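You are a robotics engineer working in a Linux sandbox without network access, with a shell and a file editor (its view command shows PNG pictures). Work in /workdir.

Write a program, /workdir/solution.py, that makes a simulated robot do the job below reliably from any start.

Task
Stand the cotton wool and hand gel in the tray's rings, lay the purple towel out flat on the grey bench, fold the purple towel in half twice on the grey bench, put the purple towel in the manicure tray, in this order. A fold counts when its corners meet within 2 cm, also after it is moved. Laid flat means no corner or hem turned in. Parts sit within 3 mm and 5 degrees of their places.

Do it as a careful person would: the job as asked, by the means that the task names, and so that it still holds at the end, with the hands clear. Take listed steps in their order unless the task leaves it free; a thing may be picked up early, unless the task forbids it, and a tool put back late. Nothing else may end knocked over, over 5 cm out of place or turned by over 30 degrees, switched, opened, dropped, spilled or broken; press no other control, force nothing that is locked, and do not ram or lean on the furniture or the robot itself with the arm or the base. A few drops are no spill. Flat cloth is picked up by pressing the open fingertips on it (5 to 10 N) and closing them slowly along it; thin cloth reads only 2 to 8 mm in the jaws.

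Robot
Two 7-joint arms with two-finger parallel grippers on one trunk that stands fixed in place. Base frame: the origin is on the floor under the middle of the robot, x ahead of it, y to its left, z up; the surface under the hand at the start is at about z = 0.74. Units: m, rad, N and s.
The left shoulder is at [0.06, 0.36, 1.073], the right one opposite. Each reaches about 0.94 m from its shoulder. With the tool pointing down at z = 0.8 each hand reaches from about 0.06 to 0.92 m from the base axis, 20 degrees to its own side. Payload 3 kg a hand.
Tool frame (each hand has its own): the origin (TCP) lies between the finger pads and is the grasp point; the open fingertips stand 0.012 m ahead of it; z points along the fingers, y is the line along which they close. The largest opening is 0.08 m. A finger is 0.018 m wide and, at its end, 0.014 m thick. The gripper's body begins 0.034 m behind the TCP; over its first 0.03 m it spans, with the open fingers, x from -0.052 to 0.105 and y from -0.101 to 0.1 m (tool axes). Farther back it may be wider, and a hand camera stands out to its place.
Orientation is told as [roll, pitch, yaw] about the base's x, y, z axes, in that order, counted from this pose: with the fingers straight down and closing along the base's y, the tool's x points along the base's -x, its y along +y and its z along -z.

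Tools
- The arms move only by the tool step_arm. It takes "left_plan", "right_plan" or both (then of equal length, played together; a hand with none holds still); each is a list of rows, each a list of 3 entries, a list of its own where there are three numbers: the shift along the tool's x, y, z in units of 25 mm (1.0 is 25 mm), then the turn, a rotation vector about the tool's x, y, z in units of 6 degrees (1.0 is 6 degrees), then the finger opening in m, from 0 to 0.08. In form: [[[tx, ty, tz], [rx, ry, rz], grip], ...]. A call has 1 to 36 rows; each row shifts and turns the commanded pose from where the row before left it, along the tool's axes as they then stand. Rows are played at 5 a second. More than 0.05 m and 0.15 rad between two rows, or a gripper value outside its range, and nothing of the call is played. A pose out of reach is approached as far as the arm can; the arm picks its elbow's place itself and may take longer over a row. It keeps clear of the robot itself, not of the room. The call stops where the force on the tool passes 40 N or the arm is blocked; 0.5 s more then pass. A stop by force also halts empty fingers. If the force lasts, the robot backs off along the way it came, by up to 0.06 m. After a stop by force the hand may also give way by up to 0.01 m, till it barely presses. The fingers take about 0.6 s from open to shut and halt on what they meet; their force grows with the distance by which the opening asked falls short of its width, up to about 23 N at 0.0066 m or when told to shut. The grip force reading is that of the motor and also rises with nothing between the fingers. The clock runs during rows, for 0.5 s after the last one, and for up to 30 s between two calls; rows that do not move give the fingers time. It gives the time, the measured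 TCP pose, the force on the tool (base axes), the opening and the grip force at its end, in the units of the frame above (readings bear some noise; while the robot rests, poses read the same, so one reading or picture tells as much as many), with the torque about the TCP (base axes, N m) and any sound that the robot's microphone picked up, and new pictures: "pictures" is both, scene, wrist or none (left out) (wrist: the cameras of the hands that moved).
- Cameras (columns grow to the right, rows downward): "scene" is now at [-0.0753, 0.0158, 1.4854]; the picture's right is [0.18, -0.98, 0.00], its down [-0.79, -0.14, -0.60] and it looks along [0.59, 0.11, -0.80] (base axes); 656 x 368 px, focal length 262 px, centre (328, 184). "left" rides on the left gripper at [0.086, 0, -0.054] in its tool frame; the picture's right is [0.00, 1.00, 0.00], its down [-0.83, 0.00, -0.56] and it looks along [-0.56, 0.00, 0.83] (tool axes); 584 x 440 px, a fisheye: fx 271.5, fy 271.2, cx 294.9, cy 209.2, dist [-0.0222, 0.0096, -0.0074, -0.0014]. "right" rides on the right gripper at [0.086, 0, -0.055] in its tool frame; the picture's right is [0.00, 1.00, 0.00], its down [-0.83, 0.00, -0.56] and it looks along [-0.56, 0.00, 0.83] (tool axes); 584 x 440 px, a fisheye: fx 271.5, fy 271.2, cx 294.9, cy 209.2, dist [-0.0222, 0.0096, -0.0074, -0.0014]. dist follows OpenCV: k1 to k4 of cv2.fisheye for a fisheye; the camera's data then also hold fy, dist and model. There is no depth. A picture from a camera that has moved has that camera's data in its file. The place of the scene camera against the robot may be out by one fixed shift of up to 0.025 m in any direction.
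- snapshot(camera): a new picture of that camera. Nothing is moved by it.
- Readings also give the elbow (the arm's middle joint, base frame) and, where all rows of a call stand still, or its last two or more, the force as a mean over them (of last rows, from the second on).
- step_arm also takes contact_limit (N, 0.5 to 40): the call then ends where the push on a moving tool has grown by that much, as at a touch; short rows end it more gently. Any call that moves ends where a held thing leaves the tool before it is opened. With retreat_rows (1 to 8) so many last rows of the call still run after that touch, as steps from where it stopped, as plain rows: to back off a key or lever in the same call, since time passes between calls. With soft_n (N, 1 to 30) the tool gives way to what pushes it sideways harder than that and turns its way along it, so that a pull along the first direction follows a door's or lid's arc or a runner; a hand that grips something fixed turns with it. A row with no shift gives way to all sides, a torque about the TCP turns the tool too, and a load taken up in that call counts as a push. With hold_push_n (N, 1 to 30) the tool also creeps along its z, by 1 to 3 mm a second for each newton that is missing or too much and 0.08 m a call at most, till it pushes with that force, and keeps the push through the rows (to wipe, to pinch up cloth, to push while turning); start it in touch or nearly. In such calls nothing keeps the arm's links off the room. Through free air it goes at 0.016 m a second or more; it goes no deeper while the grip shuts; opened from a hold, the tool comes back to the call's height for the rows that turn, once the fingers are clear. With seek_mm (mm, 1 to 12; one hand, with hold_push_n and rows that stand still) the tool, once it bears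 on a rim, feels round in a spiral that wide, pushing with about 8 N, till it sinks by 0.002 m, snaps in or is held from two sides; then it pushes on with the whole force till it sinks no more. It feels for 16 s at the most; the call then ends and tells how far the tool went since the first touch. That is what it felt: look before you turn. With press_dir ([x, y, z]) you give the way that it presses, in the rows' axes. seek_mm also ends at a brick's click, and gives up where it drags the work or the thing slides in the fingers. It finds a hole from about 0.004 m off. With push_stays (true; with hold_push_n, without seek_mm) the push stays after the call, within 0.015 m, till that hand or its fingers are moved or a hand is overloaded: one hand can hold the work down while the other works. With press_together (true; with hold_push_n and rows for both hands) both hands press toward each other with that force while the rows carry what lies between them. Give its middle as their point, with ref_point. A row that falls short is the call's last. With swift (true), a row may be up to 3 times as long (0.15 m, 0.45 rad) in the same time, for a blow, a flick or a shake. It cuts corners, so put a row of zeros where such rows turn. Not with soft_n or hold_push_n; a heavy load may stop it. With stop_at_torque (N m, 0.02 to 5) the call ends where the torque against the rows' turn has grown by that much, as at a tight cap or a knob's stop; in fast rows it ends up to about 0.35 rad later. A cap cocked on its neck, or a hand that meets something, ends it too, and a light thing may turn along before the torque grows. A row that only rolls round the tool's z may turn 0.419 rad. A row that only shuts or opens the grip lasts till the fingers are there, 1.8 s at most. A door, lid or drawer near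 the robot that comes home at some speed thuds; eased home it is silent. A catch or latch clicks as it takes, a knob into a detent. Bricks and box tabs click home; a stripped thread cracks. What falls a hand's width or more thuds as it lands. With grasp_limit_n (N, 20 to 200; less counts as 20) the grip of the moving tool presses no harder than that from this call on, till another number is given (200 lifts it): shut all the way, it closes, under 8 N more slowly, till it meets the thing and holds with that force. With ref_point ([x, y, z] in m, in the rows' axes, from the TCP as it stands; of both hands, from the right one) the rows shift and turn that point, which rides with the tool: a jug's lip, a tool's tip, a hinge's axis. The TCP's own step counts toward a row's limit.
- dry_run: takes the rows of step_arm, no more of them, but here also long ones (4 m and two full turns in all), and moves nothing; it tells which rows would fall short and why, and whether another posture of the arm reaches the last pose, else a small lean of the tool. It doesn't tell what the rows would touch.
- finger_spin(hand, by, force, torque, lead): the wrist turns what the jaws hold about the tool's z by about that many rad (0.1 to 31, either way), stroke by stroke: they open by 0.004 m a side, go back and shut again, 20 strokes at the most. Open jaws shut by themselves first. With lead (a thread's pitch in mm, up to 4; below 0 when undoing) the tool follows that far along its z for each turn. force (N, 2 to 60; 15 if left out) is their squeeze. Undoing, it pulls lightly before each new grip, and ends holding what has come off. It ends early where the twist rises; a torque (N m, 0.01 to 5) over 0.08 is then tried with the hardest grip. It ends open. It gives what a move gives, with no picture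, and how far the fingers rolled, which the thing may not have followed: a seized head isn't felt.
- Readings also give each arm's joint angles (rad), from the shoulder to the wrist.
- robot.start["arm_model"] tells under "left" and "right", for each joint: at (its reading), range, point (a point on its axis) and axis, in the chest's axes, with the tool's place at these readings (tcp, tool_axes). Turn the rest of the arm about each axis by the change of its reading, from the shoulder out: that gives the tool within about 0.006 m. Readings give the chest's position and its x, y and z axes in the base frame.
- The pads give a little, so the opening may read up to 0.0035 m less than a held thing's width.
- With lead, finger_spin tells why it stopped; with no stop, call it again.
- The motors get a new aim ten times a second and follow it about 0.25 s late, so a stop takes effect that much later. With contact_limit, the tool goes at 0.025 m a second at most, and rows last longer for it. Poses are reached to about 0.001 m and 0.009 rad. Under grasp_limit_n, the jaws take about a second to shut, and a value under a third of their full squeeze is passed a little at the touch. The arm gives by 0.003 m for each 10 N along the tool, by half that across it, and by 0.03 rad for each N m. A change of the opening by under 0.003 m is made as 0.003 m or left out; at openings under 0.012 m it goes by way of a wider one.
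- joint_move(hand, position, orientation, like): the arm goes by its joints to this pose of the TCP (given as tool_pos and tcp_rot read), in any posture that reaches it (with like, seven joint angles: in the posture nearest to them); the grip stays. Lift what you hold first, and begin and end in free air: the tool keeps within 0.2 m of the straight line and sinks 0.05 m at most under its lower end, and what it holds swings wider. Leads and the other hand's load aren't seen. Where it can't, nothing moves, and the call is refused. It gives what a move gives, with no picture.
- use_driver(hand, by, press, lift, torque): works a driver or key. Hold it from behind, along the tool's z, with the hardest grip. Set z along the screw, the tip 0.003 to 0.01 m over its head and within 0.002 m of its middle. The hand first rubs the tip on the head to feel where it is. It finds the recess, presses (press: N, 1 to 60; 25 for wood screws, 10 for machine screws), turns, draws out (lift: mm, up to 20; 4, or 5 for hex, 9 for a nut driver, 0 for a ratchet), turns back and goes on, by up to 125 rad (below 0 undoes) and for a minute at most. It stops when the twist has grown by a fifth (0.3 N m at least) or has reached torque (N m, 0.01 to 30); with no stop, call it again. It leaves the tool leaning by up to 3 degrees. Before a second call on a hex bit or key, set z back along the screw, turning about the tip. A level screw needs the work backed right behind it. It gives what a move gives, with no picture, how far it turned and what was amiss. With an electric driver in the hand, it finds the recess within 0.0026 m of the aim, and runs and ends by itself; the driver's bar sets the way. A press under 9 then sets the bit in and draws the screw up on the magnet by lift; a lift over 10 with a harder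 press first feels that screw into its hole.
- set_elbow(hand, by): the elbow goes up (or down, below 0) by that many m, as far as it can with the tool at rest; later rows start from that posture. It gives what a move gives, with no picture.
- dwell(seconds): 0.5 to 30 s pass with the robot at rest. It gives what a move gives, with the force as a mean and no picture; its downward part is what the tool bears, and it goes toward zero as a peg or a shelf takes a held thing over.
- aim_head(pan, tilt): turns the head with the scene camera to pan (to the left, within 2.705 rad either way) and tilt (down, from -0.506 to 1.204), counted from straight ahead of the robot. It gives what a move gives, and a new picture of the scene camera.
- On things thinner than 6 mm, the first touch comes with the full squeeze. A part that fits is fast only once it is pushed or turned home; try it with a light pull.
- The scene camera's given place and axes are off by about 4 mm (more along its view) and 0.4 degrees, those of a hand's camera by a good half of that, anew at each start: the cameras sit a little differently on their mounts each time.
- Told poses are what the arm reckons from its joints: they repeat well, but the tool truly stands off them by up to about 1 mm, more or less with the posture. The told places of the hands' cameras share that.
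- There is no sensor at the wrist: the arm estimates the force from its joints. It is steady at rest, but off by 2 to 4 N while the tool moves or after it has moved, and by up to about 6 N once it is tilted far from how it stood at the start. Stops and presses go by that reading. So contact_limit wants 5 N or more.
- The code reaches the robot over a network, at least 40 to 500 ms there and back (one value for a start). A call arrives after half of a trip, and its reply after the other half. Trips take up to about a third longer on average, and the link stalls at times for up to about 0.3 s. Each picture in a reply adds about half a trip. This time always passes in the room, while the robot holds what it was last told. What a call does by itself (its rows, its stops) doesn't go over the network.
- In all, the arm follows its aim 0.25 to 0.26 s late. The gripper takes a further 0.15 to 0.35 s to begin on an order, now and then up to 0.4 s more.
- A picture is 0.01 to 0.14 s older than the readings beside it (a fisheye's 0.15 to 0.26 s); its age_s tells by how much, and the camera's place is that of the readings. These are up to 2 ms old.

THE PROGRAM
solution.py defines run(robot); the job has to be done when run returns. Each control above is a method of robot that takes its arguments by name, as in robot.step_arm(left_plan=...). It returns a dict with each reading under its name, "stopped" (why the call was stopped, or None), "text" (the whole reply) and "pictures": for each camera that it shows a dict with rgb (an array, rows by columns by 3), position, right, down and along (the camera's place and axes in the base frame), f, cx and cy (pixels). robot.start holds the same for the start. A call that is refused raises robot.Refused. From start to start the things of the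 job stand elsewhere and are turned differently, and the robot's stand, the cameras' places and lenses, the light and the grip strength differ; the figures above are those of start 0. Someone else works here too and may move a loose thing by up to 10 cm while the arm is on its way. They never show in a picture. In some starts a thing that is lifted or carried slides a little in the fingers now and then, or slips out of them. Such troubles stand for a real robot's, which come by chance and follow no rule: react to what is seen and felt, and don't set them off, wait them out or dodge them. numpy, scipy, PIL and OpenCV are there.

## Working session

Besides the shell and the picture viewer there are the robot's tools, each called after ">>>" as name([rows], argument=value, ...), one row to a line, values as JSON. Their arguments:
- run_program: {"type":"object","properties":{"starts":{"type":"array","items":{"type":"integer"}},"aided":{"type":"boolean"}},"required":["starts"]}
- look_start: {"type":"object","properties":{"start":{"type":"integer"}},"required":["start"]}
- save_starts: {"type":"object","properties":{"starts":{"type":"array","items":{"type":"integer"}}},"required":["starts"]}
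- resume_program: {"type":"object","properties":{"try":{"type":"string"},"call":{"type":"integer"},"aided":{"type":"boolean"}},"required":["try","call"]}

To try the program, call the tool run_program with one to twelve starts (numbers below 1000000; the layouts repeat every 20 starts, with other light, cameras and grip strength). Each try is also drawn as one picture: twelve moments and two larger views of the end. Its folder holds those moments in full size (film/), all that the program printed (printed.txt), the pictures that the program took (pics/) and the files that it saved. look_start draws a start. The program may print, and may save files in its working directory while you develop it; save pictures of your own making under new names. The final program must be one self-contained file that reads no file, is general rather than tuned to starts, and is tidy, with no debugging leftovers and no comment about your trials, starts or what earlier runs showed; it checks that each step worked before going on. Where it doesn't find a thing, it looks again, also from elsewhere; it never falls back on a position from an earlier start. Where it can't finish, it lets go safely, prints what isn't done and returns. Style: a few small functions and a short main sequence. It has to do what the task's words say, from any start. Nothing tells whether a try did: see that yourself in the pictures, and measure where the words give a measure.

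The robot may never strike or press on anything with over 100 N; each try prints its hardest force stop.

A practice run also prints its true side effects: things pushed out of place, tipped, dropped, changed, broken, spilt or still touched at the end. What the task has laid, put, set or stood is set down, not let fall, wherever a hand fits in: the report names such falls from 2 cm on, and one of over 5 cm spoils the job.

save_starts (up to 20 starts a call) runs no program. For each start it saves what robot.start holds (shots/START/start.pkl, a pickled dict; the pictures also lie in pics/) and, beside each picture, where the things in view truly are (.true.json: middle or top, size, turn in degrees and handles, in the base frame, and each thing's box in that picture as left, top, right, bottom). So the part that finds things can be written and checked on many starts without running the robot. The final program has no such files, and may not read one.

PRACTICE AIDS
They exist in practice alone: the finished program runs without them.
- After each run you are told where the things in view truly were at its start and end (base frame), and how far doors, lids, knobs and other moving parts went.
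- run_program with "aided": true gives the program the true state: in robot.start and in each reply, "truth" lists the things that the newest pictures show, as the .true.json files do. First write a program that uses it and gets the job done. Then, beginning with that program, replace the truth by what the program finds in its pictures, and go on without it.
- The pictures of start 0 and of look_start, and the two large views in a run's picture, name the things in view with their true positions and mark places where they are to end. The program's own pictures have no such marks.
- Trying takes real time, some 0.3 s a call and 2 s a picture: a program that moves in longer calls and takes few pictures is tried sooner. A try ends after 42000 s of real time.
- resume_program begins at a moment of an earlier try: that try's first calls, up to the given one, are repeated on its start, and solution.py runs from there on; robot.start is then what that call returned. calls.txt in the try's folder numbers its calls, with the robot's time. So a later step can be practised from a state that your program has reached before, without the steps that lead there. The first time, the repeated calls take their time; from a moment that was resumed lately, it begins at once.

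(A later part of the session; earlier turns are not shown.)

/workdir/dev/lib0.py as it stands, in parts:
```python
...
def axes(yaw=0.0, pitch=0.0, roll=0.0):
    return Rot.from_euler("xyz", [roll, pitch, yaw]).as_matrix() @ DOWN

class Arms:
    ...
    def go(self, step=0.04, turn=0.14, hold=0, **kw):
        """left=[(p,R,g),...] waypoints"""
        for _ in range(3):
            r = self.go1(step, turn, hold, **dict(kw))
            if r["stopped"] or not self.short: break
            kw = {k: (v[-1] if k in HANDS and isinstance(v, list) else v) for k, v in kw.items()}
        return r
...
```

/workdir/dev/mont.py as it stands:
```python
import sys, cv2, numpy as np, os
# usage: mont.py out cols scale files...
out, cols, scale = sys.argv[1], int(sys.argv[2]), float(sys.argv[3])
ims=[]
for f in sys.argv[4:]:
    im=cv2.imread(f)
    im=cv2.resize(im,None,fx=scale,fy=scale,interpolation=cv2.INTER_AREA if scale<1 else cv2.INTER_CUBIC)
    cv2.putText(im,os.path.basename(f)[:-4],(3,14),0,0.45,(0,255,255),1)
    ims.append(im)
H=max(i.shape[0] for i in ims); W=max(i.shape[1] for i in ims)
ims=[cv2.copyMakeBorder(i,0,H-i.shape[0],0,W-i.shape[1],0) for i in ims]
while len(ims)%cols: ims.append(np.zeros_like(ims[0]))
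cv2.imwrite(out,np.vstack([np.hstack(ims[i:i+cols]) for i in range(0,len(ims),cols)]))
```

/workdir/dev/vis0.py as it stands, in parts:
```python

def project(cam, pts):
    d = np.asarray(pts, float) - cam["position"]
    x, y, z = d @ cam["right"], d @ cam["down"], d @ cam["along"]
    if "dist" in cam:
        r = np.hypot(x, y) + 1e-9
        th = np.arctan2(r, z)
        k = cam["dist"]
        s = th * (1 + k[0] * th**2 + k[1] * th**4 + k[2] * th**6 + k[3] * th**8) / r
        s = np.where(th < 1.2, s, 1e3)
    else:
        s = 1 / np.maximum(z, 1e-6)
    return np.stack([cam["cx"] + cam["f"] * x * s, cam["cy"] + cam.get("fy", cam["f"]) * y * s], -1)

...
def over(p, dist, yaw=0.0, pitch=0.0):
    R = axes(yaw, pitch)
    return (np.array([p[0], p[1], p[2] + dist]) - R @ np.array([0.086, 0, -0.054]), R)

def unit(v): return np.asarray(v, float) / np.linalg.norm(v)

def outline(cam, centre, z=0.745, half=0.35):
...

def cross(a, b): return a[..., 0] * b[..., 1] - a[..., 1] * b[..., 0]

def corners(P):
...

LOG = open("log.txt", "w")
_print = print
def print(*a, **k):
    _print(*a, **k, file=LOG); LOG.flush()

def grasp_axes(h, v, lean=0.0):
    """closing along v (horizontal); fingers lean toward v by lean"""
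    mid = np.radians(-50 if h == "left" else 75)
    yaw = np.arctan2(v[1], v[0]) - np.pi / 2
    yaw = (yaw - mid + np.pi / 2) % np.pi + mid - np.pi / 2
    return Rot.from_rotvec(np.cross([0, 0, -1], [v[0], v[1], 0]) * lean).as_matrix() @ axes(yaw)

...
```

```bash
cd /workdir; R=$(ls -d runs/* | tail -1); echo $R; cat $R/log.txt; cat $R/calls.txt | tr '\n' ';'; python3 dev/mont.py dev/v.png 4 0.6 $(ls $R/pics/*.png | grep -v scene | tail -n 16)
```

```text
runs/007_start1
 | t=36.5 | l p[0.3293, -0.0088, 0.8804] r[0.0, 0.002, -1.574] F[-0.6, -0.7, -1.4] o0.0297 g0.1 | r p[0.3301, -0.2519, 0.8798] r[0.002, -0.004, 1.567] F[0.1, 1.0, 0.7] o0.0300 g0.1 | None
t: 36.5
left_tool_pos: [0.3293, -0.0088, 0.8804]
left_tcp_rot: [0.0, 0.002, -1.574]
left_wrist_force: [-0.6, -0.7, -1.4]
left_wrist_torque: [-0.08, -0.12, 0.06]
left_opening: 0.0297
left_grip_force: 0.1
left_joint angles: [0.415, 0.094, 0.513, 2.545, -0.096, 0.518, -0.565]
left_elbow: [0.137, 0.2819, 1.3811]
right_tool_pos: [0.3301, -0.2519, 0.8798]
right_tcp_rot: [0.002, -0.004, 1.567]
right_wrist_force: [0.1, 1.0, 0.7]
right_wrist_torque: [-0.13, 0.18, -0.14]
right_opening: 0.03
right_grip_force: 0.1
right_joint angles: [1.497, 0.269, -1.267, 2.546, -2.646, -0.571, 1.388]
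right_elbow: [0.1459, -0.2578, 1.371]
left joints allow a turn about the tool's z of: [3.142, -2.618]
right joints allow a turn about the tool's z of: [0.698, -5.236]
chest position: [-0.0001, -0.0, 1.0731]
chest axes: [[1.0, 0.0001, 0.0001], [-0.0001, 1.0, 0.0002], [-0.0001, -0.0002, 1.0]]
head pan, tilt: [0.204, 0.888]
NOTE 0.3057 ['right hand out of reach, approached as far as the arm can: row 1 (row 1: joint 5, 6 at its end (1 is at the shoulder); short by 0.026 m and 0.087 rad)'] [([0.375, 0.031, 0.497, 2.592, -0.037, 0.522, -0.67], [0.122, 0.293, 1.3873]), ([1.297, 0.209, -0.998, 2.489, -2.838, -0.571, 1.648], [0.1562, -0.2739, 1.3731])]
STOPPED None
NOTE 0.302 ['right hand out of reach, approached as far as the arm can: row 1 (row 1: joint 5, 6 at its end (1 is at the shoulder); short by 0.035 m and 0.122 rad)'] [([0.346, -0.028, 0.469, 2.632, 0.023, 0.534, -0.78], [0.1091, 0.303, 1.391]), ([1.307, 0.204, -1.005, 2.484, -2.843, -0.571, 1.667], [0.1549, -0.274, 1.3729])]
STOPPED None
NOTE 0.299 ['right hand out of reach, approached as far as the arm can: row 1 (row 1: joint 5, 6 at its end (1 is at the shoulder); short by 0.034 m and 0.122 rad)'] [([0.323, -0.077, 0.435, 2.66, 0.059, 0.552, -0.867], [0.0972, 0.3111, 1.394]), ([1.318, 0.204, -1.012, 2.48, -2.845, -0.567, 1.686], [0.1539, -0.274, 1.3739])]
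STOPPED None
survey own [[0.677, -0.282, 0.743], [0.74, -0.017, 0.743], [0.31, 0.006, 0.747], [0.299, -0.267, 0.745]] open 0.96 top 0.764
area 0.10593296265687337
   [ 0.72  -0.009] 166 0.01
   [ 0.7226 -0.0176] 88 0.0014
   [ 0.68   -0.0104] 103 0.0026
   [ 0.6272 -0.0075] 136 0.0004
   [ 0.4979 -0.0041] 68 0.0003
   [0.3133 0.0054] 93 0.0003
   [ 0.3015 -0.2606] 96 0.0005
   [ 0.7235 -0.2798] 93 0.003
NOTE 0.3008 ['right hand out of reach, approached as far as the arm can: row 2 (row 2: joint 5, 6 at its end (1 is at the shoulder); short by 0.029 m and 0.017 rad)'] [([0.281, 0.188, 0.382, 2.409, -0.136, 0.565, -0.81], [0.1798, 0.2931, 1.369]), ([0.89, 0.272, -0.635, 2.346, -2.859, -0.571, 1.656], [0.1921, -0.275, 1.359])]
STOPPED None
NOTE 0.2713 ['right hand out of reach, approached as far as the arm can: row 1 (row 1: joint 5, 6 at its end (1 is at the shoulder); short by 0.021 m and 0.017 rad)'] [([0.284, 0.304, 0.351, 2.276, -0.192, 0.588, -0.808], [0.214, 0.286, 1.3511]), ([0.778, 0.314, -0.548, 2.29, -2.855, -0.569, 1.637], [0.2069, -0.2749, 1.3519])]
STOPPED None
NOTE 0.2496 ['right hand out of reach, approached as far as the arm can: row 1 (row 1: joint 5, 6 at its end (1 is at the shoulder); short by 0.023 m and 0.017 rad)'] [([0.293, 0.417, 0.323, 2.129, -0.227, 0.625, -0.817], [0.2431, 0.2769, 1.33]), ([0.661, 0.363, -0.45, 2.222, -2.855, -0.574, 1.621], [0.2251, -0.2771, 1.3422])]
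STOPPED None
NOTE 0.2289 ['right hand out of reach, approached as far as the arm can: row 3 (row 3: joint 5, 6 at its end (1 is at the shoulder); short by 0.019 m and 0.017 rad)'] [([0.311, 0.555, 0.293, 1.962, -0.257, 0.658, -0.826], [0.275, 0.266, 1.3]), ([0.552, 0.45, -0.37, 2.115, -2.848, -0.574, 1.599], [0.2521, -0.2768, 1.3239])]
STOPPED None
NOTE 0.2013 ['right hand out of reach, approached as far as the arm can: row 2 (row 2: joint 5, 6 at its end (1 is at the shoulder); short by 0.01 m and 0.017 rad)'] [([0.321, 0.646, 0.278, 1.847, -0.269, 0.684, -0.836], [0.293, 0.2581, 1.2781]), ([0.482, 0.52, -0.319, 2.03, -2.848, -0.574, 1.588], [0.271, -0.2789, 1.308])]
STOPPED None
NOTE 0.1837 ['right hand out of reach, approached as far as the arm can: row 2 (row 2: joint 5, 6 at its end (1 is at the shoulder); short by 0.019 m and 0.017 rad)'] [([0.33, 0.724, 0.267, 1.737, -0.276, 0.714, -0.85], [0.308, 0.2521, 1.2569]), ([0.463, 0.564, -0.316, 1.977, -2.831, -0.578, 1.566], [0.282, -0.2781, 1.2982])]
STOPPED None
pressed | t=46.6 | l p[0.619, -0.0003, 0.8124] r[0.005, 0.002, -1.59] F[0.7, 0.5, 1.1] o0.0397 g0.0 | r p[0.502, -0.257, 0.8261] r[-0.064, -0.018, 1.519] F[0.0, 0.7, 0.9] o0.0397 g0.0 | None
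 own [[0.677, -0.282, 0.743], [0.74, -0.017, 0.743], [0.31, 0.006, 0.747], [0.299, -0.267, 0.745]] open 0.96 top 0.764
1 2.6 s step_arm;2 6.7 s step_arm;3 8.3 s step_arm;4 16.9 s step_arm;5 21.6 s step_arm;6 23.6 s step_arm;7 24.8 s step_arm;8 30.8 s step_arm;9 32.2 s step_arm;10 36.5 s step_arm;11 38.1 s step_arm;12 39.1 s step_arm;13 40.1 s step_arm;14 41.3 s step_arm;15 42.2 s step_arm;16 43.0 s step_arm;17 44.3 s step_arm;18 45.5 s step_arm;19 46.6 s step_arm;
```

```bash
cd /workdir
cat > dev/e6.py <<'EOF'
def run(robot):
    A = Arms(robot)
    def J(tag, h="right"): print(tag, A.now[h + "_tool_pos"], A.now[h + "_joint angles"], A.now[h + "_elbow"])
    for y, lean in ((-0.25, 0), (-0.33, 0), (-0.33, -0.25), (-0.25, 0.15)):
        A.go(right=([0.48, y, 0.90], grasp_axes("right", [1, 0], lean)), step=0.048); J("y %.2f lean %.2f" % (y, lean))
        for x, z in ((0.40, 0.80), (0.35, 0.77), (0.30, 0.77), (0.30, 0.9)):
            A.go(right=([x, y, z], None), step=0.04); J("   ")
    A.go(right=([0.5, -0.3, 1.0], grasp_axes("right", [1, 0], 0)), left=([0.5, 0.0, 1.0], grasp_axes("left", [1, 0], 0)), step=0.048)
    for x in (0.35, 0.28):
        A.go(right=([x, -0.35, 1.18], None), left=([x, -0.10, 1.18], None), step=0.048); J("hang"); J("hang", "left")
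    A.go(right=([0.74, -0.28, 0.86], None), left=([0.70, -0.04, 0.86], None), step=0.048); J("far"); J("far", "left")
    A.go(right=([0.72, -0.10, 0.86], axes(np.pi)), left=([0.33, -0.10, 0.86], axes(0)), step=0.048, pictures="scene"); J("y"); J("y", "left")
    A.go(right=([0.72, -0.36, 0.86], axes(np.pi)), left=([0.33, -0.36, 0.78], axes(0)), step=0.048, pictures="scene"); J("y"); J("y", "left")
EOF
cat dev/lib0.py dev/vis0.py dev/e6.py > solution.py
```

```text
(no output)
```

>>> run_program(starts=[0])

```text
start 0: the program ran to its end; ended at 66 s after 46 calls; force stops 0; side effects: none; picture: runs/008_start0/film.png
truly, at the start (base frame, m): manicure tray middle [0.489, 0.246, 0.75], turned -5.0 degrees; cotton wool jar middle [0.528, 0.494, 0.774], turned -118.0 degrees; hand gel bottle middle [0.43, 0.487, 0.784], turned -101.0 degrees; purple towel middle [0.497, -0.038, 0.761], its own corners [[0.565, -0.018, 0.743], [0.523, 0.059, 0.743], [0.428, 0.068, 0.744], [0.375, -0.159, 0.754]], 31% lying open; grey bench top [0.647, -0.31, 0.74], turned 90.0 degrees; manicure tray top [0.532, 0.242, 0.744], turned 175.0 degrees; green lacquer bottle middle [0.676, -0.39, 0.774], turned -90.0 degrees; yellow powder jar middle [0.611, -0.39, 0.761], turned -90.0 degrees; red lacquer bottle middle [0.741, -0.39, 0.774], turned -90.0 degrees; black powder jar middle [0.546, -0.39, 0.761], turned -90.0 degrees
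truly, at the end (base frame, m): manicure tray middle [0.489, 0.246, 0.75], turned -5.0 degrees; cotton wool jar middle [0.528, 0.494, 0.774], turned -118.0 degrees; hand gel bottle middle [0.43, 0.487, 0.784], turned -101.0 degrees; purple towel middle [0.497, -0.038, 0.761], its own corners [[0.565, -0.018, 0.743], [0.523, 0.059, 0.743], [0.428, 0.068, 0.744], [0.375, -0.159, 0.754]], 31% lying open; grey bench top [0.647, -0.31, 0.74], turned 90.0 degrees; manicure tray top [0.532, 0.242, 0.744], turned 175.0 degrees; black powder jar middle [0.546, -0.39, 0.761], turned -90.0 degrees; yellow powder jar middle [0.611, -0.39, 0.761], turned -90.0 degrees; green lacquer bottle middle [0.676, -0.39, 0.774], turned -90.0 degrees; purple powder jar middle [0.546, -0.455, 0.761], turned -90.0 degrees; beige powder jar middle [0.611, -0.455, 0.761], turned -90.0 degrees; orange lacquer bottle middle [0.676, -0.455, 0.774], turned -90.0 degrees; red lacquer bottle middle [0.741, -0.39, 0.774], turned -90.0 degrees; stepped side middle [0.639, -0.519, 0.801], turned -90.0 degrees; blue lacquer bottle middle [0.741, -0.455, 0.774], turned -90.0 degrees; slotted block middle [0.639, -0.545, 0.748], turned -90.0 degrees
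```

```bash
cd /workdir; R=$(ls -d runs/* | tail -1); echo $R; cat $R/log.txt; python3 dev/mont.py dev/v.png 2 0.8 $(ls $R/pics/*.png | grep scene | tail -n 2)
```

```text
runs/008_start0
y -0.25 lean 0.00 [0.48, -0.2499, 0.8993] [0.171, -0.024, 0.086, 2.616, 0.007, 0.545, -1.321] [0.132, -0.34, 1.3911]
    [0.3999, -0.25, 0.8009] [0.211, 0.145, 0.082, 2.84, -0.075, 0.155, -1.201] [0.1829, -0.327, 1.3739]
    [0.3504, -0.2507, 0.7699] [0.339, 0.223, -0.019, 2.946, -0.145, -0.031, -1.103] [0.2019, -0.312, 1.363]
    [0.2995, -0.2499, 0.7701] [0.602, 0.213, -0.365, 3.032, -0.696, -0.119, -0.632] [0.194, -0.3041, 1.366]
NOTE 0.1121 ['right hand out of reach, approached as far as the arm can: row 1 (row 1: joint 4 at its end (1 is at the shoulder); short by 0.015 m and 0.0 rad)'] [([0.159, 0.106, 0.01, 3.032, -0.887, 0.0, -0.513], [0.1742, -0.3411, 1.3779])]
STOPPED None
NOTE 0.1094 ['right hand out of reach, approached as far as the arm can: row 1 (row 1: joint 4 at its end (1 is at the shoulder); short by 0.034 m and 0.0 rad)'] [([-0.075, 0.094, 0.234, 3.032, -0.911, 0.026, -0.499], [0.171, -0.3489, 1.3798])]
STOPPED None
NOTE 0.1083 ['right hand out of reach, approached as far as the arm can: row 1 (row 1: joint 4 at its end (1 is at the shoulder); short by 0.035 m and 0.0 rad)'] [([-0.087, 0.087, 0.253, 3.039, -0.88, 0.026, -0.524], [0.1689, -0.3491, 1.3809])]
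STOPPED None
    [0.3001, -0.2493, 0.7917] [-0.087, 0.087, 0.253, 3.039, -0.88, 0.026, -0.524] [0.1689, -0.3491, 1.3809]
NOTE 0.2249 ["right hand out of reach, approached as far as the arm can: row 1 (row 1: the arm would meet the robot's body; short by 0.045 m and 0.0 rad)"] [([-0.087, 0.087, 0.253, 3.039, -0.881, 0.028, -0.522], [0.1689, -0.3491, 1.3809])]
STOPPED None
NOTE 0.2249 ["right hand out of reach, approached as far as the arm can: row 1 (row 1: the arm would meet the robot's body; short by 0.045 m and 0.0 rad)"] [([-0.087, 0.087, 0.253, 3.039, -0.881, 0.028, -0.522], [0.1689, -0.3491, 1.3809])]
STOPPED None
NOTE 0.2249 ["right hand out of reach, approached as far as the arm can: row 1 (row 1: the arm would meet the robot's body; short by 0.045 m and 0.0 rad)"] [([-0.087, 0.087, 0.253, 3.039, -0.881, 0.028, -0.522], [0.1689, -0.3491, 1.3809])]
STOPPED None
y -0.33 lean 0.00 [0.3002, -0.2493, 0.7916] [-0.087, 0.087, 0.253, 3.039, -0.881, 0.028, -0.522] [0.1689, -0.3491, 1.3809]
    [0.4001, -0.3303, 0.8006] [-0.602, 0.157, 0.555, 2.864, -0.494, 0.166, -1.133] [0.182, -0.3909, 1.3741]
    [0.3507, -0.3298, 0.7701] [-0.187, 0.237, 0.021, 2.901, -1.065, 0.003, -0.67] [0.212, -0.387, 1.361]
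    [0.3001, -0.331, 0.7699] [-0.019, 0.248, -0.211, 2.889, -1.747, -0.054, -0.045] [0.2151, -0.3799, 1.3601]
    [0.2998, -0.329, 0.8993] [1.955, 0.223, -1.97, 2.693, -2.745, -0.571, 1.213] [0.116, -0.2953, 1.388]
NOTE 0.1684 ['right hand out of reach, approached as far as the arm can: row 1 (row 1: joint 5, 6 at its end (1 is at the shoulder); short by 0.033 m and 0.052 rad)'] [([1.831, 0.159, -1.812, 2.637, -2.852, -0.569, 1.342], [0.1301, -0.3101, 1.388])]
STOPPED None
NOTE 0.1643 ['right hand out of reach, approached as far as the arm can: row 1 (row 1: joint 5, 6 at its end (1 is at the shoulder); short by 0.038 m and 0.052 rad)'] [([1.714, 0.143, -1.684, 2.62, -2.876, -0.571, 1.377], [0.136, -0.313, 1.3868])]
STOPPED None
NOTE 0.1541 ['right hand out of reach, approached as far as the arm can: row 1 (row 1: joint 5, 6 at its end (1 is at the shoulder); short by 0.031 m and 0.07 rad)'] [([1.538, 0.143, -1.522, 2.592, -2.857, -0.569, 1.347], [0.144, -0.3141, 1.3849])]
STOPPED None
y -0.33 lean -0.25 [0.326, -0.3285, 0.8958] [1.538, 0.143, -1.522, 2.592, -2.857, -0.569, 1.347] [0.144, -0.3141, 1.3849]
    [0.3993, -0.3301, 0.7992] [0.709, 0.536, -0.806, 2.41, -2.281, -0.517, 0.757] [0.2581, -0.268, 1.3158]
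    [0.3498, -0.3297, 0.7703] [0.522, 0.45, -0.634, 2.597, -2.149, -0.321, 0.541] [0.256, -0.304, 1.3279]
    [0.3018, -0.33, 0.7711] [0.3, 0.319, -0.463, 2.777, -2.094, -0.169, 0.389] [0.2319, -0.345, 1.3499]
    [0.2988, -0.3307, 0.8992] [1.976, 0.188, -1.983, 2.684, -2.801, -0.569, 1.269] [0.119, -0.3058, 1.3901]
NOTE 0.0198 ['right hand out of reach, approached as far as the arm can: row 5 (row 5: joint 5, 6 at its end (1 is at the shoulder); short by 0.021 m and 0.017 rad)'] [([0.813, 0.304, -0.642, 2.192, -2.85, -0.572, 1.545], [0.204, -0.28, 1.355])]
STOPPED None
NOTE 0.0101 ['right hand out of reach, approached as far as the arm can: row 1 (row 1: joint 5, 6 at its end (1 is at the shoulder); short by 0.01 m and 0.017 rad)'] [([0.81, 0.321, -0.637, 2.166, -2.836, -0.574, 1.536], [0.2081, -0.2759, 1.352])]
STOPPED None
NOTE 0.0064 ['right hand out of reach, approached as far as the arm can: row 1 (row 1: joint 5, 6 at its end (1 is at the shoulder); short by 0.006 m and 0.017 rad)'] [([0.805, 0.332, -0.634, 2.152, -2.829, -0.579, 1.534], [0.2101, -0.274, 1.35])]
y -0.25 lean 0.15 [0.4741, -0.252, 0.9015] [0.805, 0.332, -0.634, 2.152, -2.829, -0.579, 1.534] [0.2101, -0.274, 1.35]
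    [0.401, -0.2505, 0.7996] [0.705, 0.372, -0.522, 2.454, -2.475, -0.243, 1.154] [0.225, -0.274, 1.3419]
    [0.3501, -0.2491, 0.7709] [0.417, 0.332, -0.204, 2.608, -2.443, -0.054, 1.1] [0.231, -0.3031, 1.346]
    [0.2986, -0.2502, 0.7696] [0.298, 0.262, -0.038, 2.747, -2.498, 0.044, 1.182] [0.2151, -0.316, 1.3571]
    [0.3009, -0.2496, 0.9001] [2.285, 0.414, -2.056, 2.773, -2.402, -0.511, 1.145] [0.0551, -0.243, 1.378]
NOTE 0.2148 ['right hand out of reach, approached as far as the arm can: row 4 (row 4: joint 5, 6 at its end (1 is at the shoulder); short by 0.011 m and 0.017 rad)'] [([0.162, -0.187, 0.159, 2.314, 0.028, 1.012, -0.222], [0.0791, 0.344, 1.3991]), ([2.063, 0.182, -1.84, 2.513, -2.852, -0.572, 1.559], [0.1131, -0.2911, 1.3879])]
STOPPED None
NOTE 0.1882 ['right hand out of reach, approached as far as the arm can: row 1 (row 1: joint 5, 6 at its end (1 is at the shoulder); short by 0.017 m and 0.017 rad)'] [([0.194, -0.157, 0.18, 2.302, 0.028, 0.995, -0.3], [0.0868, 0.3399, 1.3979]), ([2.023, 0.173, -1.803, 2.503, -2.866, -0.572, 1.567], [0.1171, -0.2931, 1.388])]
STOPPED None
NOTE 0.1613 ['right hand out of reach, approached as far as the arm can: row 1 (row 1: joint 5, 6 at its end (1 is at the shoulder); short by 0.021 m and 0.017 rad)'] [([0.223, -0.126, 0.199, 2.286, 0.026, 0.976, -0.377], [0.0959, 0.3348, 1.3971]), ([2.0, 0.169, -1.782, 2.496, -2.873, -0.572, 1.573], [0.118, -0.2941, 1.387])]
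STOPPED None
NOTE 0.2847 ['right hand out of reach, approached as far as the arm can: row 1 (row 1: joint 5, 6 at its end (1 is at the shoulder); short by 0.036 m and 0.0 rad)'] [([0.262, -0.161, 0.243, 2.271, 0.044, 1.028, -0.307], [0.0821, 0.3329, 1.3979]), ([2.059, 0.182, -1.85, 2.505, -2.854, -0.572, 1.546], [0.1139, -0.2921, 1.388])]
STOPPED None
NOTE 0.2615 ['right hand out of reach, approached as far as the arm can: row 1 (row 1: joint 5, 6 at its end (1 is at the shoulder); short by 0.042 m and 0.0 rad)'] [([0.298, -0.183, 0.29, 2.239, 0.058, 1.08, -0.229], [0.0729, 0.3321, 1.398]), ([2.077, 0.187, -1.874, 2.506, -2.845, -0.578, 1.534], [0.1121, -0.2921, 1.388])]
STOPPED None
NOTE 0.2598 ['right hand out of reach, approached as far as the arm can: row 1 (row 1: joint 5, 6 at its end (1 is at the shoulder); short by 0.042 m and 0.0 rad)'] [([0.328, -0.192, 0.328, 2.199, 0.066, 1.124, -0.166], [0.067, 0.3302, 1.3979]), ([2.138, 0.182, -1.943, 2.513, -2.843, -0.571, 1.525], [0.1101, -0.2959, 1.389])]
STOPPED None
hang [0.3637, -0.2696, 0.9333] [2.138, 0.182, -1.943, 2.513, -2.843, -0.571, 1.525] [0.1101, -0.2959, 1.389]
hang [0.4461, 0.0519, 1.0997] [0.328, -0.192, 0.328, 2.199, 0.066, 1.124, -0.166] [0.067, 0.3302, 1.3979]
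NOTE 0.2706 ['right hand out of reach, approached as far as the arm can: row 1 (row 1: joint 5, 6 at its end (1 is at the shoulder); short by 0.043 m and 0.0 rad)'] [([0.36, -0.22, 0.365, 2.189, 0.086, 1.159, -0.105], [0.056, 0.3301, 1.3979]), ([2.171, 0.183, -1.979, 2.517, -2.847, -0.574, 1.525], [0.108, -0.2959, 1.3899])]
STOPPED None
NOTE 0.2686 ['right hand out of reach, approached as far as the arm can: row 1 (row 1: joint 5, 6 at its end (1 is at the shoulder); short by 0.043 m and 0.0 rad)'] [([0.384, -0.234, 0.398, 2.171, 0.096, 1.187, -0.051], [0.049, 0.3301, 1.3979]), ([2.236, 0.187, -2.046, 2.525, -2.847, -0.571, 1.524], [0.1041, -0.2979, 1.3897])]
STOPPED None
NOTE 0.2663 ['right hand out of reach, approached as far as the arm can: row 1 (row 1: joint 5, 6 at its end (1 is at the shoulder); short by 0.043 m and 0.0 rad)'] [([0.405, -0.241, 0.426, 2.152, 0.105, 1.213, -0.003], [0.044, 0.3302, 1.398]), ([2.25, 0.197, -2.068, 2.531, -2.833, -0.576, 1.503], [0.1019, -0.2959, 1.3909])]
STOPPED None
hang [0.36, -0.2732, 0.9379] [2.25, 0.197, -2.068, 2.531, -2.833, -0.576, 1.503] [0.1019, -0.2959, 1.3909]
hang [0.3761, -0.012, 1.1327] [0.405, -0.241, 0.426, 2.152, 0.105, 1.213, -0.003] [0.044, 0.3302, 1.398]
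NOTE 0.3025 ['right hand out of reach, approached as far as the arm can: row 3 (row 3: joint 5, 6 at its end (1 is at the shoulder); short by 0.044 m and 0.017 rad)'] [([0.349, 0.106, 0.393, 2.021, -0.045, 1.025, -0.024], [0.1519, 0.293, 1.379]), ([0.97, 0.206, -0.833, 2.274, -2.868, -0.572, 1.506], [0.1781, -0.296, 1.3711])]
STOPPED None
NOTE 0.2708 ['right hand out of reach, approached as far as the arm can: row 1 (row 1: joint 5, 6 at its end (1 is at the shoulder); short by 0.012 m and 0.017 rad)'] [([0.344, 0.206, 0.377, 1.962, -0.089, 0.99, -0.024], [0.1813, 0.284, 1.3669]), ([0.737, 0.258, -0.623, 2.185, -2.85, -0.569, 1.478], [0.2, -0.2979, 1.3609])]
STOPPED None
NOTE 0.2482 ['right hand out of reach, approached as far as the arm can: row 1 (row 1: joint 5, 6 at its end (1 is at the shoulder); short by 0.023 m and 0.017 rad)'] [([0.346, 0.318, 0.354, 1.883, -0.131, 0.965, -0.028], [0.212, 0.2749, 1.3491]), ([0.607, 0.309, -0.503, 2.115, -2.855, -0.571, 1.478], [0.2181, -0.2992, 1.3519])]
STOPPED None
far [0.4972, -0.2754, 0.9114] [0.607, 0.309, -0.503, 2.115, -2.855, -0.571, 1.478] [0.2181, -0.2992, 1.3519]
far [0.5457, -0.0267, 0.9899] [0.346, 0.318, 0.354, 1.883, -0.131, 0.965, -0.028] [0.212, 0.2749, 1.3491]
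NOTE 0.2771 ['right hand out of reach, approached as far as the arm can: row 1 (row 1: joint 5, 6 at its end (1 is at the shoulder); short by 0.013 m and 0.07 rad)'] [([0.367, 0.304, 0.354, 1.932, -0.127, 0.929, 0.066], [0.2069, 0.2729, 1.351]), ([0.585, 0.335, -0.473, 2.084, -2.84, -0.574, 1.41], [0.2249, -0.2959, 1.3468])]
STOPPED None
NOTE 0.2699 ['right hand out of reach, approached as far as the arm can: row 1 (row 1: joint 5, 6 at its end (1 is at the shoulder); short by 0.017 m and 0.087 rad)'] [([0.389, 0.29, 0.354, 1.983, -0.126, 0.89, 0.157], [0.2009, 0.271, 1.354]), ([0.576, 0.351, -0.457, 2.066, -2.836, -0.571, 1.372], [0.229, -0.2939, 1.3441])]
STOPPED None
NOTE 0.2574 ['right hand out of reach, approached as far as the arm can: row 1 (row 1: joint 5, 6 at its end (1 is at the shoulder); short by 0.013 m and 0.07 rad)'] [([0.414, 0.278, 0.354, 2.028, -0.133, 0.852, 0.244], [0.196, 0.2689, 1.3561]), ([0.552, 0.382, -0.426, 2.025, -2.824, -0.579, 1.304], [0.2379, -0.291, 1.3378])]
STOPPED None
y [0.5198, -0.2564, 0.9011] [0.552, 0.382, -0.426, 2.025, -2.824, -0.579, 1.304] [0.2379, -0.291, 1.3378]
y [0.4936, -0.0453, 0.959] [0.414, 0.278, 0.354, 2.028, -0.133, 0.852, 0.244] [0.196, 0.2689, 1.3561]
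NOTE 0.3579 ['right hand out of reach, approached as far as the arm can: row 1 (row 1: joint 5, 6 at its end (1 is at the shoulder); short by 0.012 m and 0.07 rad)'] [([0.469, 0.339, 0.354, 1.995, -0.155, 0.834, 0.375], [0.206, 0.2539, 1.3452]), ([0.445, 0.394, -0.325, 2.0, -2.864, -0.572, 1.255], [0.246, -0.3001, 1.335])]
STOPPED None
NOTE 0.3225 ['right hand out of reach, approached as far as the arm can: row 1 (row 1: joint 5, 6 at its end (1 is at the shoulder); short by 0.012 m and 0.07 rad)'] [([0.525, 0.396, 0.349, 1.957, -0.178, 0.819, 0.492], [0.2128, 0.239, 1.335]), ([0.403, 0.412, -0.298, 1.979, -2.855, -0.567, 1.171], [0.2519, -0.304, 1.3309])]
STOPPED None
NOTE 0.2901 ['right hand out of reach, approached as far as the arm can: row 1 (row 1: joint 5, 6 at its end (1 is at the shoulder); short by 0.012 m and 0.07 rad)'] [([0.585, 0.45, 0.337, 1.916, -0.206, 0.808, 0.602], [0.2179, 0.223, 1.3239]), ([0.36, 0.435, -0.271, 1.951, -2.85, -0.574, 1.086], [0.26, -0.3079, 1.326])]
STOPPED None
y [0.5435, -0.2714, 0.8897] [0.36, 0.435, -0.271, 1.951, -2.85, -0.574, 1.086] [0.26, -0.3079, 1.326]
y [0.4498, -0.1299, 0.9099] [0.585, 0.45, 0.337, 1.916, -0.206, 0.808, 0.602] [0.2179, 0.223, 1.3239]
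```

View /workdir/dev/v.png

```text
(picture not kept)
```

```bash
cd /workdir
cat > dev/lib1.py <<'EOF'
import pickle, time
import cv2
import numpy as np
from scipy.ndimage import gaussian_filter1d
from scipy.spatial.transform import Rotation as Rot

HANDS = ("left", "right")
SHOULDER = {"left": np.array([0.06, 0.36, 1.073]), "right": np.array([0.06, -0.36, 1.073])}
MID_YAW = {"left": np.radians(-50), "right": np.radians(75)}
DOWN = np.diag([-1.0, 1.0, -1.0])
BENCH = 0.74
TIP = 0.012

LOG = open("log.txt", "w")
def log(*a):
    print(*[np.round(x, 4).tolist() if isinstance(x, (np.ndarray, float)) else x for x in a], file=LOG); LOG.flush()

def unit(v): return np.asarray(v, float) / np.linalg.norm(v)
def cross(a, b): return a[..., 0] * b[..., 1] - a[..., 1] * b[..., 0]
def at(p, z): return np.array([p[0], p[1], z])
def axes(yaw=0.0, pitch=0.0, roll=0.0):
    return Rot.from_euler("xyz", [roll, pitch, yaw]).as_matrix() @ DOWN

def leaned(R, toward, angle):
    return Rot.from_rotvec(np.cross([0, 0, -1], at(unit(toward[:2]), 0)) * angle).as_matrix() @ R

def jaws_along(hand, v, lean=0.0, mid=None):
    mid = MID_YAW[hand] if mid is None else mid
    yaw = (np.arctan2(v[1], v[0]) - mid) % np.pi + mid - np.pi / 2
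    return leaned(axes(yaw), v, lean)

def stretch(hand, p, R):
    out = at(p - SHOULDER[hand], 0)
    out = unit(out - R[:, 2] * (out @ R[:, 2]))
    return np.linalg.norm(p - 0.207 * R[:, 2] - 0.088 * out - SHOULDER[hand])

def reachable(hand, p, R, toward=None, least=0.26):
    toward = p - SHOULDER[hand] if toward is None else toward
    options = [leaned(R, toward, s * a) for a in np.arange(0, 0.71, 0.025) for s in (1, -1)]
    miss = [max(0, least - stretch(hand, p, S), stretch(hand, p, S) - 0.705) for S in options]
    return options[int(np.argmin(miss))]

class Short(Exception): pass

class Arms:
    def __init__(self, robot):
        self.robot, self.now = robot, robot.start
        self.grip = {h: (0.0 if self.now[h + "_grip_force"] > 3 else min(0.08, round(self.now[h + "_opening"], 3))) for h in HANDS}
    def pos(self, h): return np.array(self.now[h + "_tool_pos"])
    def rot(self, h): return axes(*self.now[h + "_tcp_rot"][::-1])
    def rows(self, h, poses):
        p, R, out = self.pos(h), self.rot(h), []
        for q, S, g in poses:
            out.append([(R.T @ (q - p) / 0.025).tolist(), (Rot.from_matrix(R.T @ S).as_rotvec() / np.radians(6)).tolist(), float(g)])
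            p, R = q, S
        return out
    def play(self, paths, pictures=None, **kw):
        n = len(next(iter(paths.values())))
        for i in range(0, n, 36):
            part = {h: paths[h][i:i + 36] for h in paths}
            extra = dict(pictures=pictures) if pictures and i + 36 >= n else {}
            self.now = self.robot.step_arm(**{h + "_plan": self.rows(h, part[h]) for h in part}, **kw, **extra)
            for h in part: self.grip[h] = part[h][-1][2]
            if self.now["stopped"]:
                log("STOP", self.now["stopped"][:110]); break
            err = max(np.linalg.norm(self.pos(h) - part[h][-1][0]) for h in part)
            if err > 0.012:
                log("SHORT", err, self.now["text"].split("\n")[-1], [self.now[h + "_joint angles"] for h in part]); raise Short()
        return self.now
    def move(self, goals, speed=0.23, ease=1, rest=0, **kw):
        """goals: hand -> list of (p, R, grip)"""
        ways = {}
        for h, w in goals.items():
            way = [(self.pos(h), self.rot(h), self.grip[h])]
            for goal in (w if isinstance(w, list) else [w]):
                way.append(tuple(old if new is None else new for old, new in zip(way[-1], (*goal, None, None))))
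            ways[h] = [(np.array(p, float), R, g) for p, R, g in way]
        m = len(next(iter(ways.values()))) - 1
        legs = [max(max(np.linalg.norm(w[k + 1][0] - w[k][0]) / (speed / 5), Rot.from_matrix(w[k][1].T @ w[k + 1][1]).magnitude() / 0.135, 1e-3) for w in ways.values()) for k in range(m)]
        n = int(np.ceil(sum(legs)))
        run = np.cumsum(np.convolve(np.ones(n), np.ones(ease) / ease)) / n * sum(legs)
        paths = {h: [] for h in ways}
        for s in np.interp(run, np.r_[0, np.cumsum(legs)], np.arange(m + 1)):
            k = min(int(s - 1e-9), m - 1)
            for h, w in ways.items():
                (p, R, _), (q, S, g) = w[k], w[k + 1]
                paths[h].append((p + (q - p) * (s - k), R @ Rot.from_rotvec(Rot.from_matrix(R.T @ S).as_rotvec() * (s - k)).as_matrix(), g))
        return self.play({h: path + path[-1:] * rest for h, path in paths.items()}, **kw)
    def show(self, tag, hands=HANDS):
        n = self.now
        log(tag, "t=%.0f" % n["t"], *["%s %s Fz%.0f o%.1f J456%s" % (h[0], np.round(self.pos(h), 3).tolist(), n[h + "_wrist_force"][2], 1000 * n[h + "_opening"], np.round(n[h + "_joint angles"][3:6], 1).tolist()) for h in hands])

def truth(r, name, key=None):
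    for t in r.get("truth", []):
        if t["name"] == name and (key is None or key in t): return t

def tw(A, tag=""):
    t = truth(A.now, "purple towel")
    if t: log("   T", tag, " ".join("(%d %d %d)" % (c[0] * 1000, c[1] * 1000, c[2] * 1000 - 740) for c in t["own_corners"]), t["lies_open"], "top", round(t["top_z"] * 1000 - 740))
    return t
EOF
python3 - <<'EOF'
s=open('/workdir/dev/vis0.py').read()
a=s.index('def project'); b=s.index('LOG = open')
s=s[a:b].replace('def unit(v): return np.asarray(v, float) / np.linalg.norm(v)\n','').replace('def cross(a, b): return a[..., 0] * b[..., 1] - a[..., 1] * b[..., 0]\n','')
open('/workdir/dev/vis1.py','w').write('\n'+s)
EOF
cat > dev/cloth1.py <<'EOF'
X = np.array([1.0, 0.0])
PARK = (np.array([0.47, 0.27, 0.95]), axes(-1.0))
SHOTS = []

def survey(A, c, dist=0.33):
    p, R = over(at(c, BENCH), dist, np.pi / 2, 0.4)
    up = {h: at(A.pos(h), max(0.88, A.pos(h)[2])) for h in HANDS}
    r = A.move({"right": (p, R, 0.08), "left": PARK}, rest=1, pictures="wrist")
    t = tw(A, "survey"); SHOTS.append((r["pictures"]["right"], t)); pickle.dump(SHOTS, open("shots.pkl", "wb"))
    P, area = outline(r["pictures"]["right"], c)
    C = corners(P); log("   area", area, [(np.round(q["p"] * 1000).astype(int).tolist(), round(q["angle"])) for q in C])
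    return P, C, np.array(t["own_corners"])[:, :2]

def pinch(A, G, z, w=0.04, depth=0.03, tilt=0.0, end=0.005, n=5, sweep=1.0, via=None):
    """G: hand -> (edge point, inward normal, R)."""
    def pose(h, o):
        e, v, R = G[h]
        off = depth - (sweep * o + (1 - sweep) * w) / 2
        return at(e + v * off, z + (o / 2 + 0.014) * np.sin(tilt)), leaned(R, v, tilt)
    goals = {}
    for h in G:
        p, R = pose(h, w); top = p + [0, 0, 0.06]
        goals[h] = [(top, reachable(h, top, R, least=0.245), w), (p + [0, 0, 0.02], R)]
    A.move(goals)
    A.move({h: pose(h, w) for h in G}, speed=0.05, pictures="wrist"); A.show("pressed", G)
    paths = {h: [(*pose(h, o), o if o > 0.0125 and o > end + 1e-6 else 0.0) for o in np.linspace(w, end, n + 1)[1:]] for h in G}
    A.play({h: paths[h] + paths[h][-1:] * 2 for h in G}, pictures="wrist"); A.show("pinched", G); tw(A)

def flatten(A, C, k, y0):
    cl, cr = (min(C, key=lambda q: np.linalg.norm(q["p"] - k[i])) for i in (2, 3))
    G = {}
    for h, q, u, v in (("left", cl, cl["fore"], cl["back"]), ("right", cr, cr["back"], cr["fore"])):
        nrm = np.array([-u[1], u[0]]); nrm *= np.sign(nrm @ v)
        G[h] = (q["p"] + 0.016 * u, nrm, jaws_along(h, nrm))
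    pinch(A, G, 0.7545)
    side = {"left": 0.121, "right": -0.121}
    def both(W, **kw):
        A.move({h: [(np.array([x, y0 + side[h], z]), reachable(h, np.array([x, y0 + side[h], z]), jaws_along(h, X), X)) for x, z in W] for h in HANDS}, **kw)
    both([(0.44, 0.88), (0.40, 1.05), (0.30, 1.195)], speed=0.17, ease=5, rest=5, pictures="wrist"); A.show("hang"); tw(A)
    both([(0.32, 1.178), (0.40, 1.15), (0.48, 1.11), (0.58, 1.02), (0.68, 0.89), (0.735, 0.79), (0.745, 0.766)], speed=0.15, ease=3, pictures="wrist"); A.show("laid"); tw(A)
    release(A, {h: X for h in HANDS})

def release(A, out, w=0.035):
    A.move({h: (None, None, w) for h in out}, pictures="wrist")
    goals = {}
    for h in out:
        p = A.pos(h) + at(out[h] * 0.012, 0.03); q = p + [0, 0, 0.07]
        goals[h] = [(p, reachable(h, p, A.rot(h))), (q, reachable(h, q, A.rot(h)))]
    A.move(goals, speed=0.15)

def fold(A, G, T, L, short, zend):
    """G: hand -> (edge point, v, R); T: hand -> target"""
    W = [(0.08, 0.20), (0.28, 0.40), (0.5, 0.44), (0.72, 0.34), (0.88, 0.17)]
    goals = {}
    for h, (e, v, R) in G.items():
        a = A.pos(h)[:2]; b = T[h] - unit(T[h] - e) * short
        pts = [at(a + (b - a) * s, 0.755 + L * f) for s, f in W] + [at(b, zend)]
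        goals[h] = [(p, reachable(h, p, R, X, 0.25)) for p in pts]
    A.move(goals, speed=0.14, ease=2, pictures="wrist"); A.show("down", G); tw(A)
    release(A, {h: G[h][1] for h in G})

def fold1(A, k):
    near = sorted(k, key=lambda p: p[0])[:2]; far = sorted(k, key=lambda p: p[0])[2:]
    (nr, nl), (fr, fl) = sorted(near, key=lambda p: p[1]), sorted(far, key=lambda p: p[1])
    u = unit(fr + fl - nr - nl); v = np.array([-u[1], u[0]])
    T = {"left": nl + 0.016 * u, "right": fl - 0.016 * u}
    G = {"left": (nr + 0.016 * u, v, jaws_along("left", v, mid=0)), "right": (fr - 0.016 * u, v, reachable("right", at(T["right"], 0.77), jaws_along("right", v, mid=np.pi), u))}
    A.move({h: (at(G[h][0] + v * 0.1, 0.88), G[h][2]) for h in G})
    pinch(A, G, 0.7545)
    fold(A, G, T, 0.275, 0.02, 0.768)

def fold2(A, P):
    (c, size, ang) = cv2.minAreaRect((P * 1000).astype(np.float32)); c = np.array(c) / 1000
    u = np.array([np.cos(np.radians(ang)), np.sin(np.radians(ang))])
    if size[0] < size[1]: u = np.array([-u[1], u[0]])
    u *= np.sign(u[0]); L = max(size) / 1000; log("strip", c, size, u)
    G = {"right": (c + u * L / 2, -u, jaws_along("right", u))}
    pinch(A, G, 0.7535, w=0.05, depth=0.038, tilt=0.12, end=0.01)
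    fold(A, G, {"right": c - u * L / 2}, L, 0.024, 0.778)
EOF
cat > dev/e7.py <<'EOF'
def run(robot):
    A = Arms(robot); t0 = time.time()
    c = np.array(tw(A)["centre"]); y0 = truth(A.now, "grey bench")["top"][1] + 0.31 - 0.115
    try:
        P, C, k = survey(A, c + [-0.03, -0.04, 0], 0.28)
        flatten(A, C, k, y0)
        P, C, k = survey(A, [0.53, y0]); log("wall", time.time() - t0)
        fold1(A, k)
        P, C, k = survey(A, [0.53, y0 + 0.07], 0.28); log("wall", time.time() - t0)
        fold2(A, P)
        P, C, k = survey(A, [0.43, y0 + 0.07], 0.22); log("wall", time.time() - t0)
    except Short: pass
EOF
cat dev/lib1.py dev/vis1.py dev/cloth1.py dev/e7.py > solution.py; python3 -c "import ast;ast.parse(open('solution.py').read())"
```

```text
(no output)
```

>>> run_program(starts=[2,14], aided=true)

```text
start 2: the program ran to its end; ended at 70 s after 24 calls; force stops 0; side effects: none; picture: runs/009_start2/film.png
truly, at the start (base frame, m): manicure tray middle [0.559, 0.149, 0.75], turned -6.0 degrees; cotton wool jar middle [0.524, 0.377, 0.774], turned -89.0 degrees; hand gel bottle middle [0.403, 0.398, 0.784], turned -96.0 degrees; purple towel middle [0.475, -0.217, 0.762], its own corners [[0.537, -0.193, 0.743], [0.488, -0.112, 0.743], [0.378, -0.127, 0.752], [0.401, -0.388, 0.753]], 33% lying open; grey bench top [0.647, -0.41, 0.74], turned 90.0 degrees; manicure tray top [0.602, 0.144, 0.744], turned 174.0 degrees; black powder jar middle [0.546, -0.49, 0.761], turned -90.0 degrees; yellow powder jar middle [0.611, -0.49, 0.761], turned -90.0 degrees; green lacquer bottle middle [0.676, -0.49, 0.774], turned -90.0 degrees; purple powder jar middle [0.546, -0.555, 0.761], turned -90.0 degrees; beige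 powder jar middle [0.611, -0.555, 0.761], turned -90.0 degrees; red lacquer bottle middle [0.741, -0.49, 0.774], turned -90.0 degrees; orange lacquer bottle middle [0.676, -0.555, 0.774], turned -90.0 degrees; stepped side middle [0.639, -0.619, 0.801], turned -90.0 degrees; blue lacquer bottle middle [0.741, -0.555, 0.774], turned -90.0 degrees
truly, at the end (base frame, m): manicure tray middle [0.559, 0.149, 0.75], turned -6.0 degrees; cotton wool jar middle [0.524, 0.377, 0.774], turned -89.0 degrees; hand gel bottle middle [0.403, 0.398, 0.784], turned -96.0 degrees; purple towel middle [0.452, -0.122, 0.753], its own corners [[0.351, -0.061, 0.749], [0.357, -0.049, 0.744], [0.36, -0.05, 0.764], [0.344, -0.059, 0.757]], 27% lying open; grey bench top [0.647, -0.41, 0.74], turned 90.0 degrees; manicure tray top [0.602, 0.144, 0.744], turned 174.0 degrees; black powder jar middle [0.546, -0.49, 0.761], turned -90.0 degrees

start 14: the program ran to its end; ended at 45 s after 17 calls; force stops 0; side effects: none; picture: runs/009_start14/film.png
truly, at the start (base frame, m): manicure tray middle [0.492, 0.364, 0.75], turned -87.0 degrees; cotton wool jar middle [0.521, 0.597, 0.774], turned -116.0 degrees; hand gel bottle middle [0.422, 0.596, 0.784], turned -74.0 degrees; purple towel middle [0.518, 0.023, 0.762], its own corners [[0.58, 0.05, 0.743], [0.525, 0.125, 0.743], [0.426, 0.116, 0.744], [0.433, -0.142, 0.753]], 35% lying open; grey bench top [0.647, -0.21, 0.74], turned 90.0 degrees; manicure tray top [0.494, 0.321, 0.744], turned 93.0 degrees; black powder jar middle [0.546, -0.29, 0.761], turned -90.0 degrees; yellow powder jar middle [0.611, -0.29, 0.761], turned -90.0 degrees
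truly, at the end (base frame, m): manicure tray middle [0.492, 0.364, 0.75], turned -87.0 degrees; cotton wool jar middle [0.521, 0.597, 0.774], turned -116.0 degrees; hand gel bottle middle [0.422, 0.596, 0.784], turned -74.0 degrees; purple towel middle [0.584, 0.065, 0.746], its own corners [[0.381, 0.157, 0.743], [0.365, 0.127, 0.744], [0.801, 0.113, 0.743], [0.803, 0.118, 0.756]], 52% lying open; grey bench top [0.647, -0.21, 0.74], turned 90.0 degrees; manicure tray top [0.494, 0.321, 0.744], turned 93.0 degrees; green lacquer bottle middle [0.676, -0.29, 0.774], turned -90.0 degrees; yellow powder jar middle [0.611, -0.29, 0.761], turned -90.0 degrees; red lacquer bottle middle [0.741, -0.29, 0.774], turned -90.0 degrees; black powder jar middle [0.546, -0.29, 0.761], turned -90.0 degrees
```

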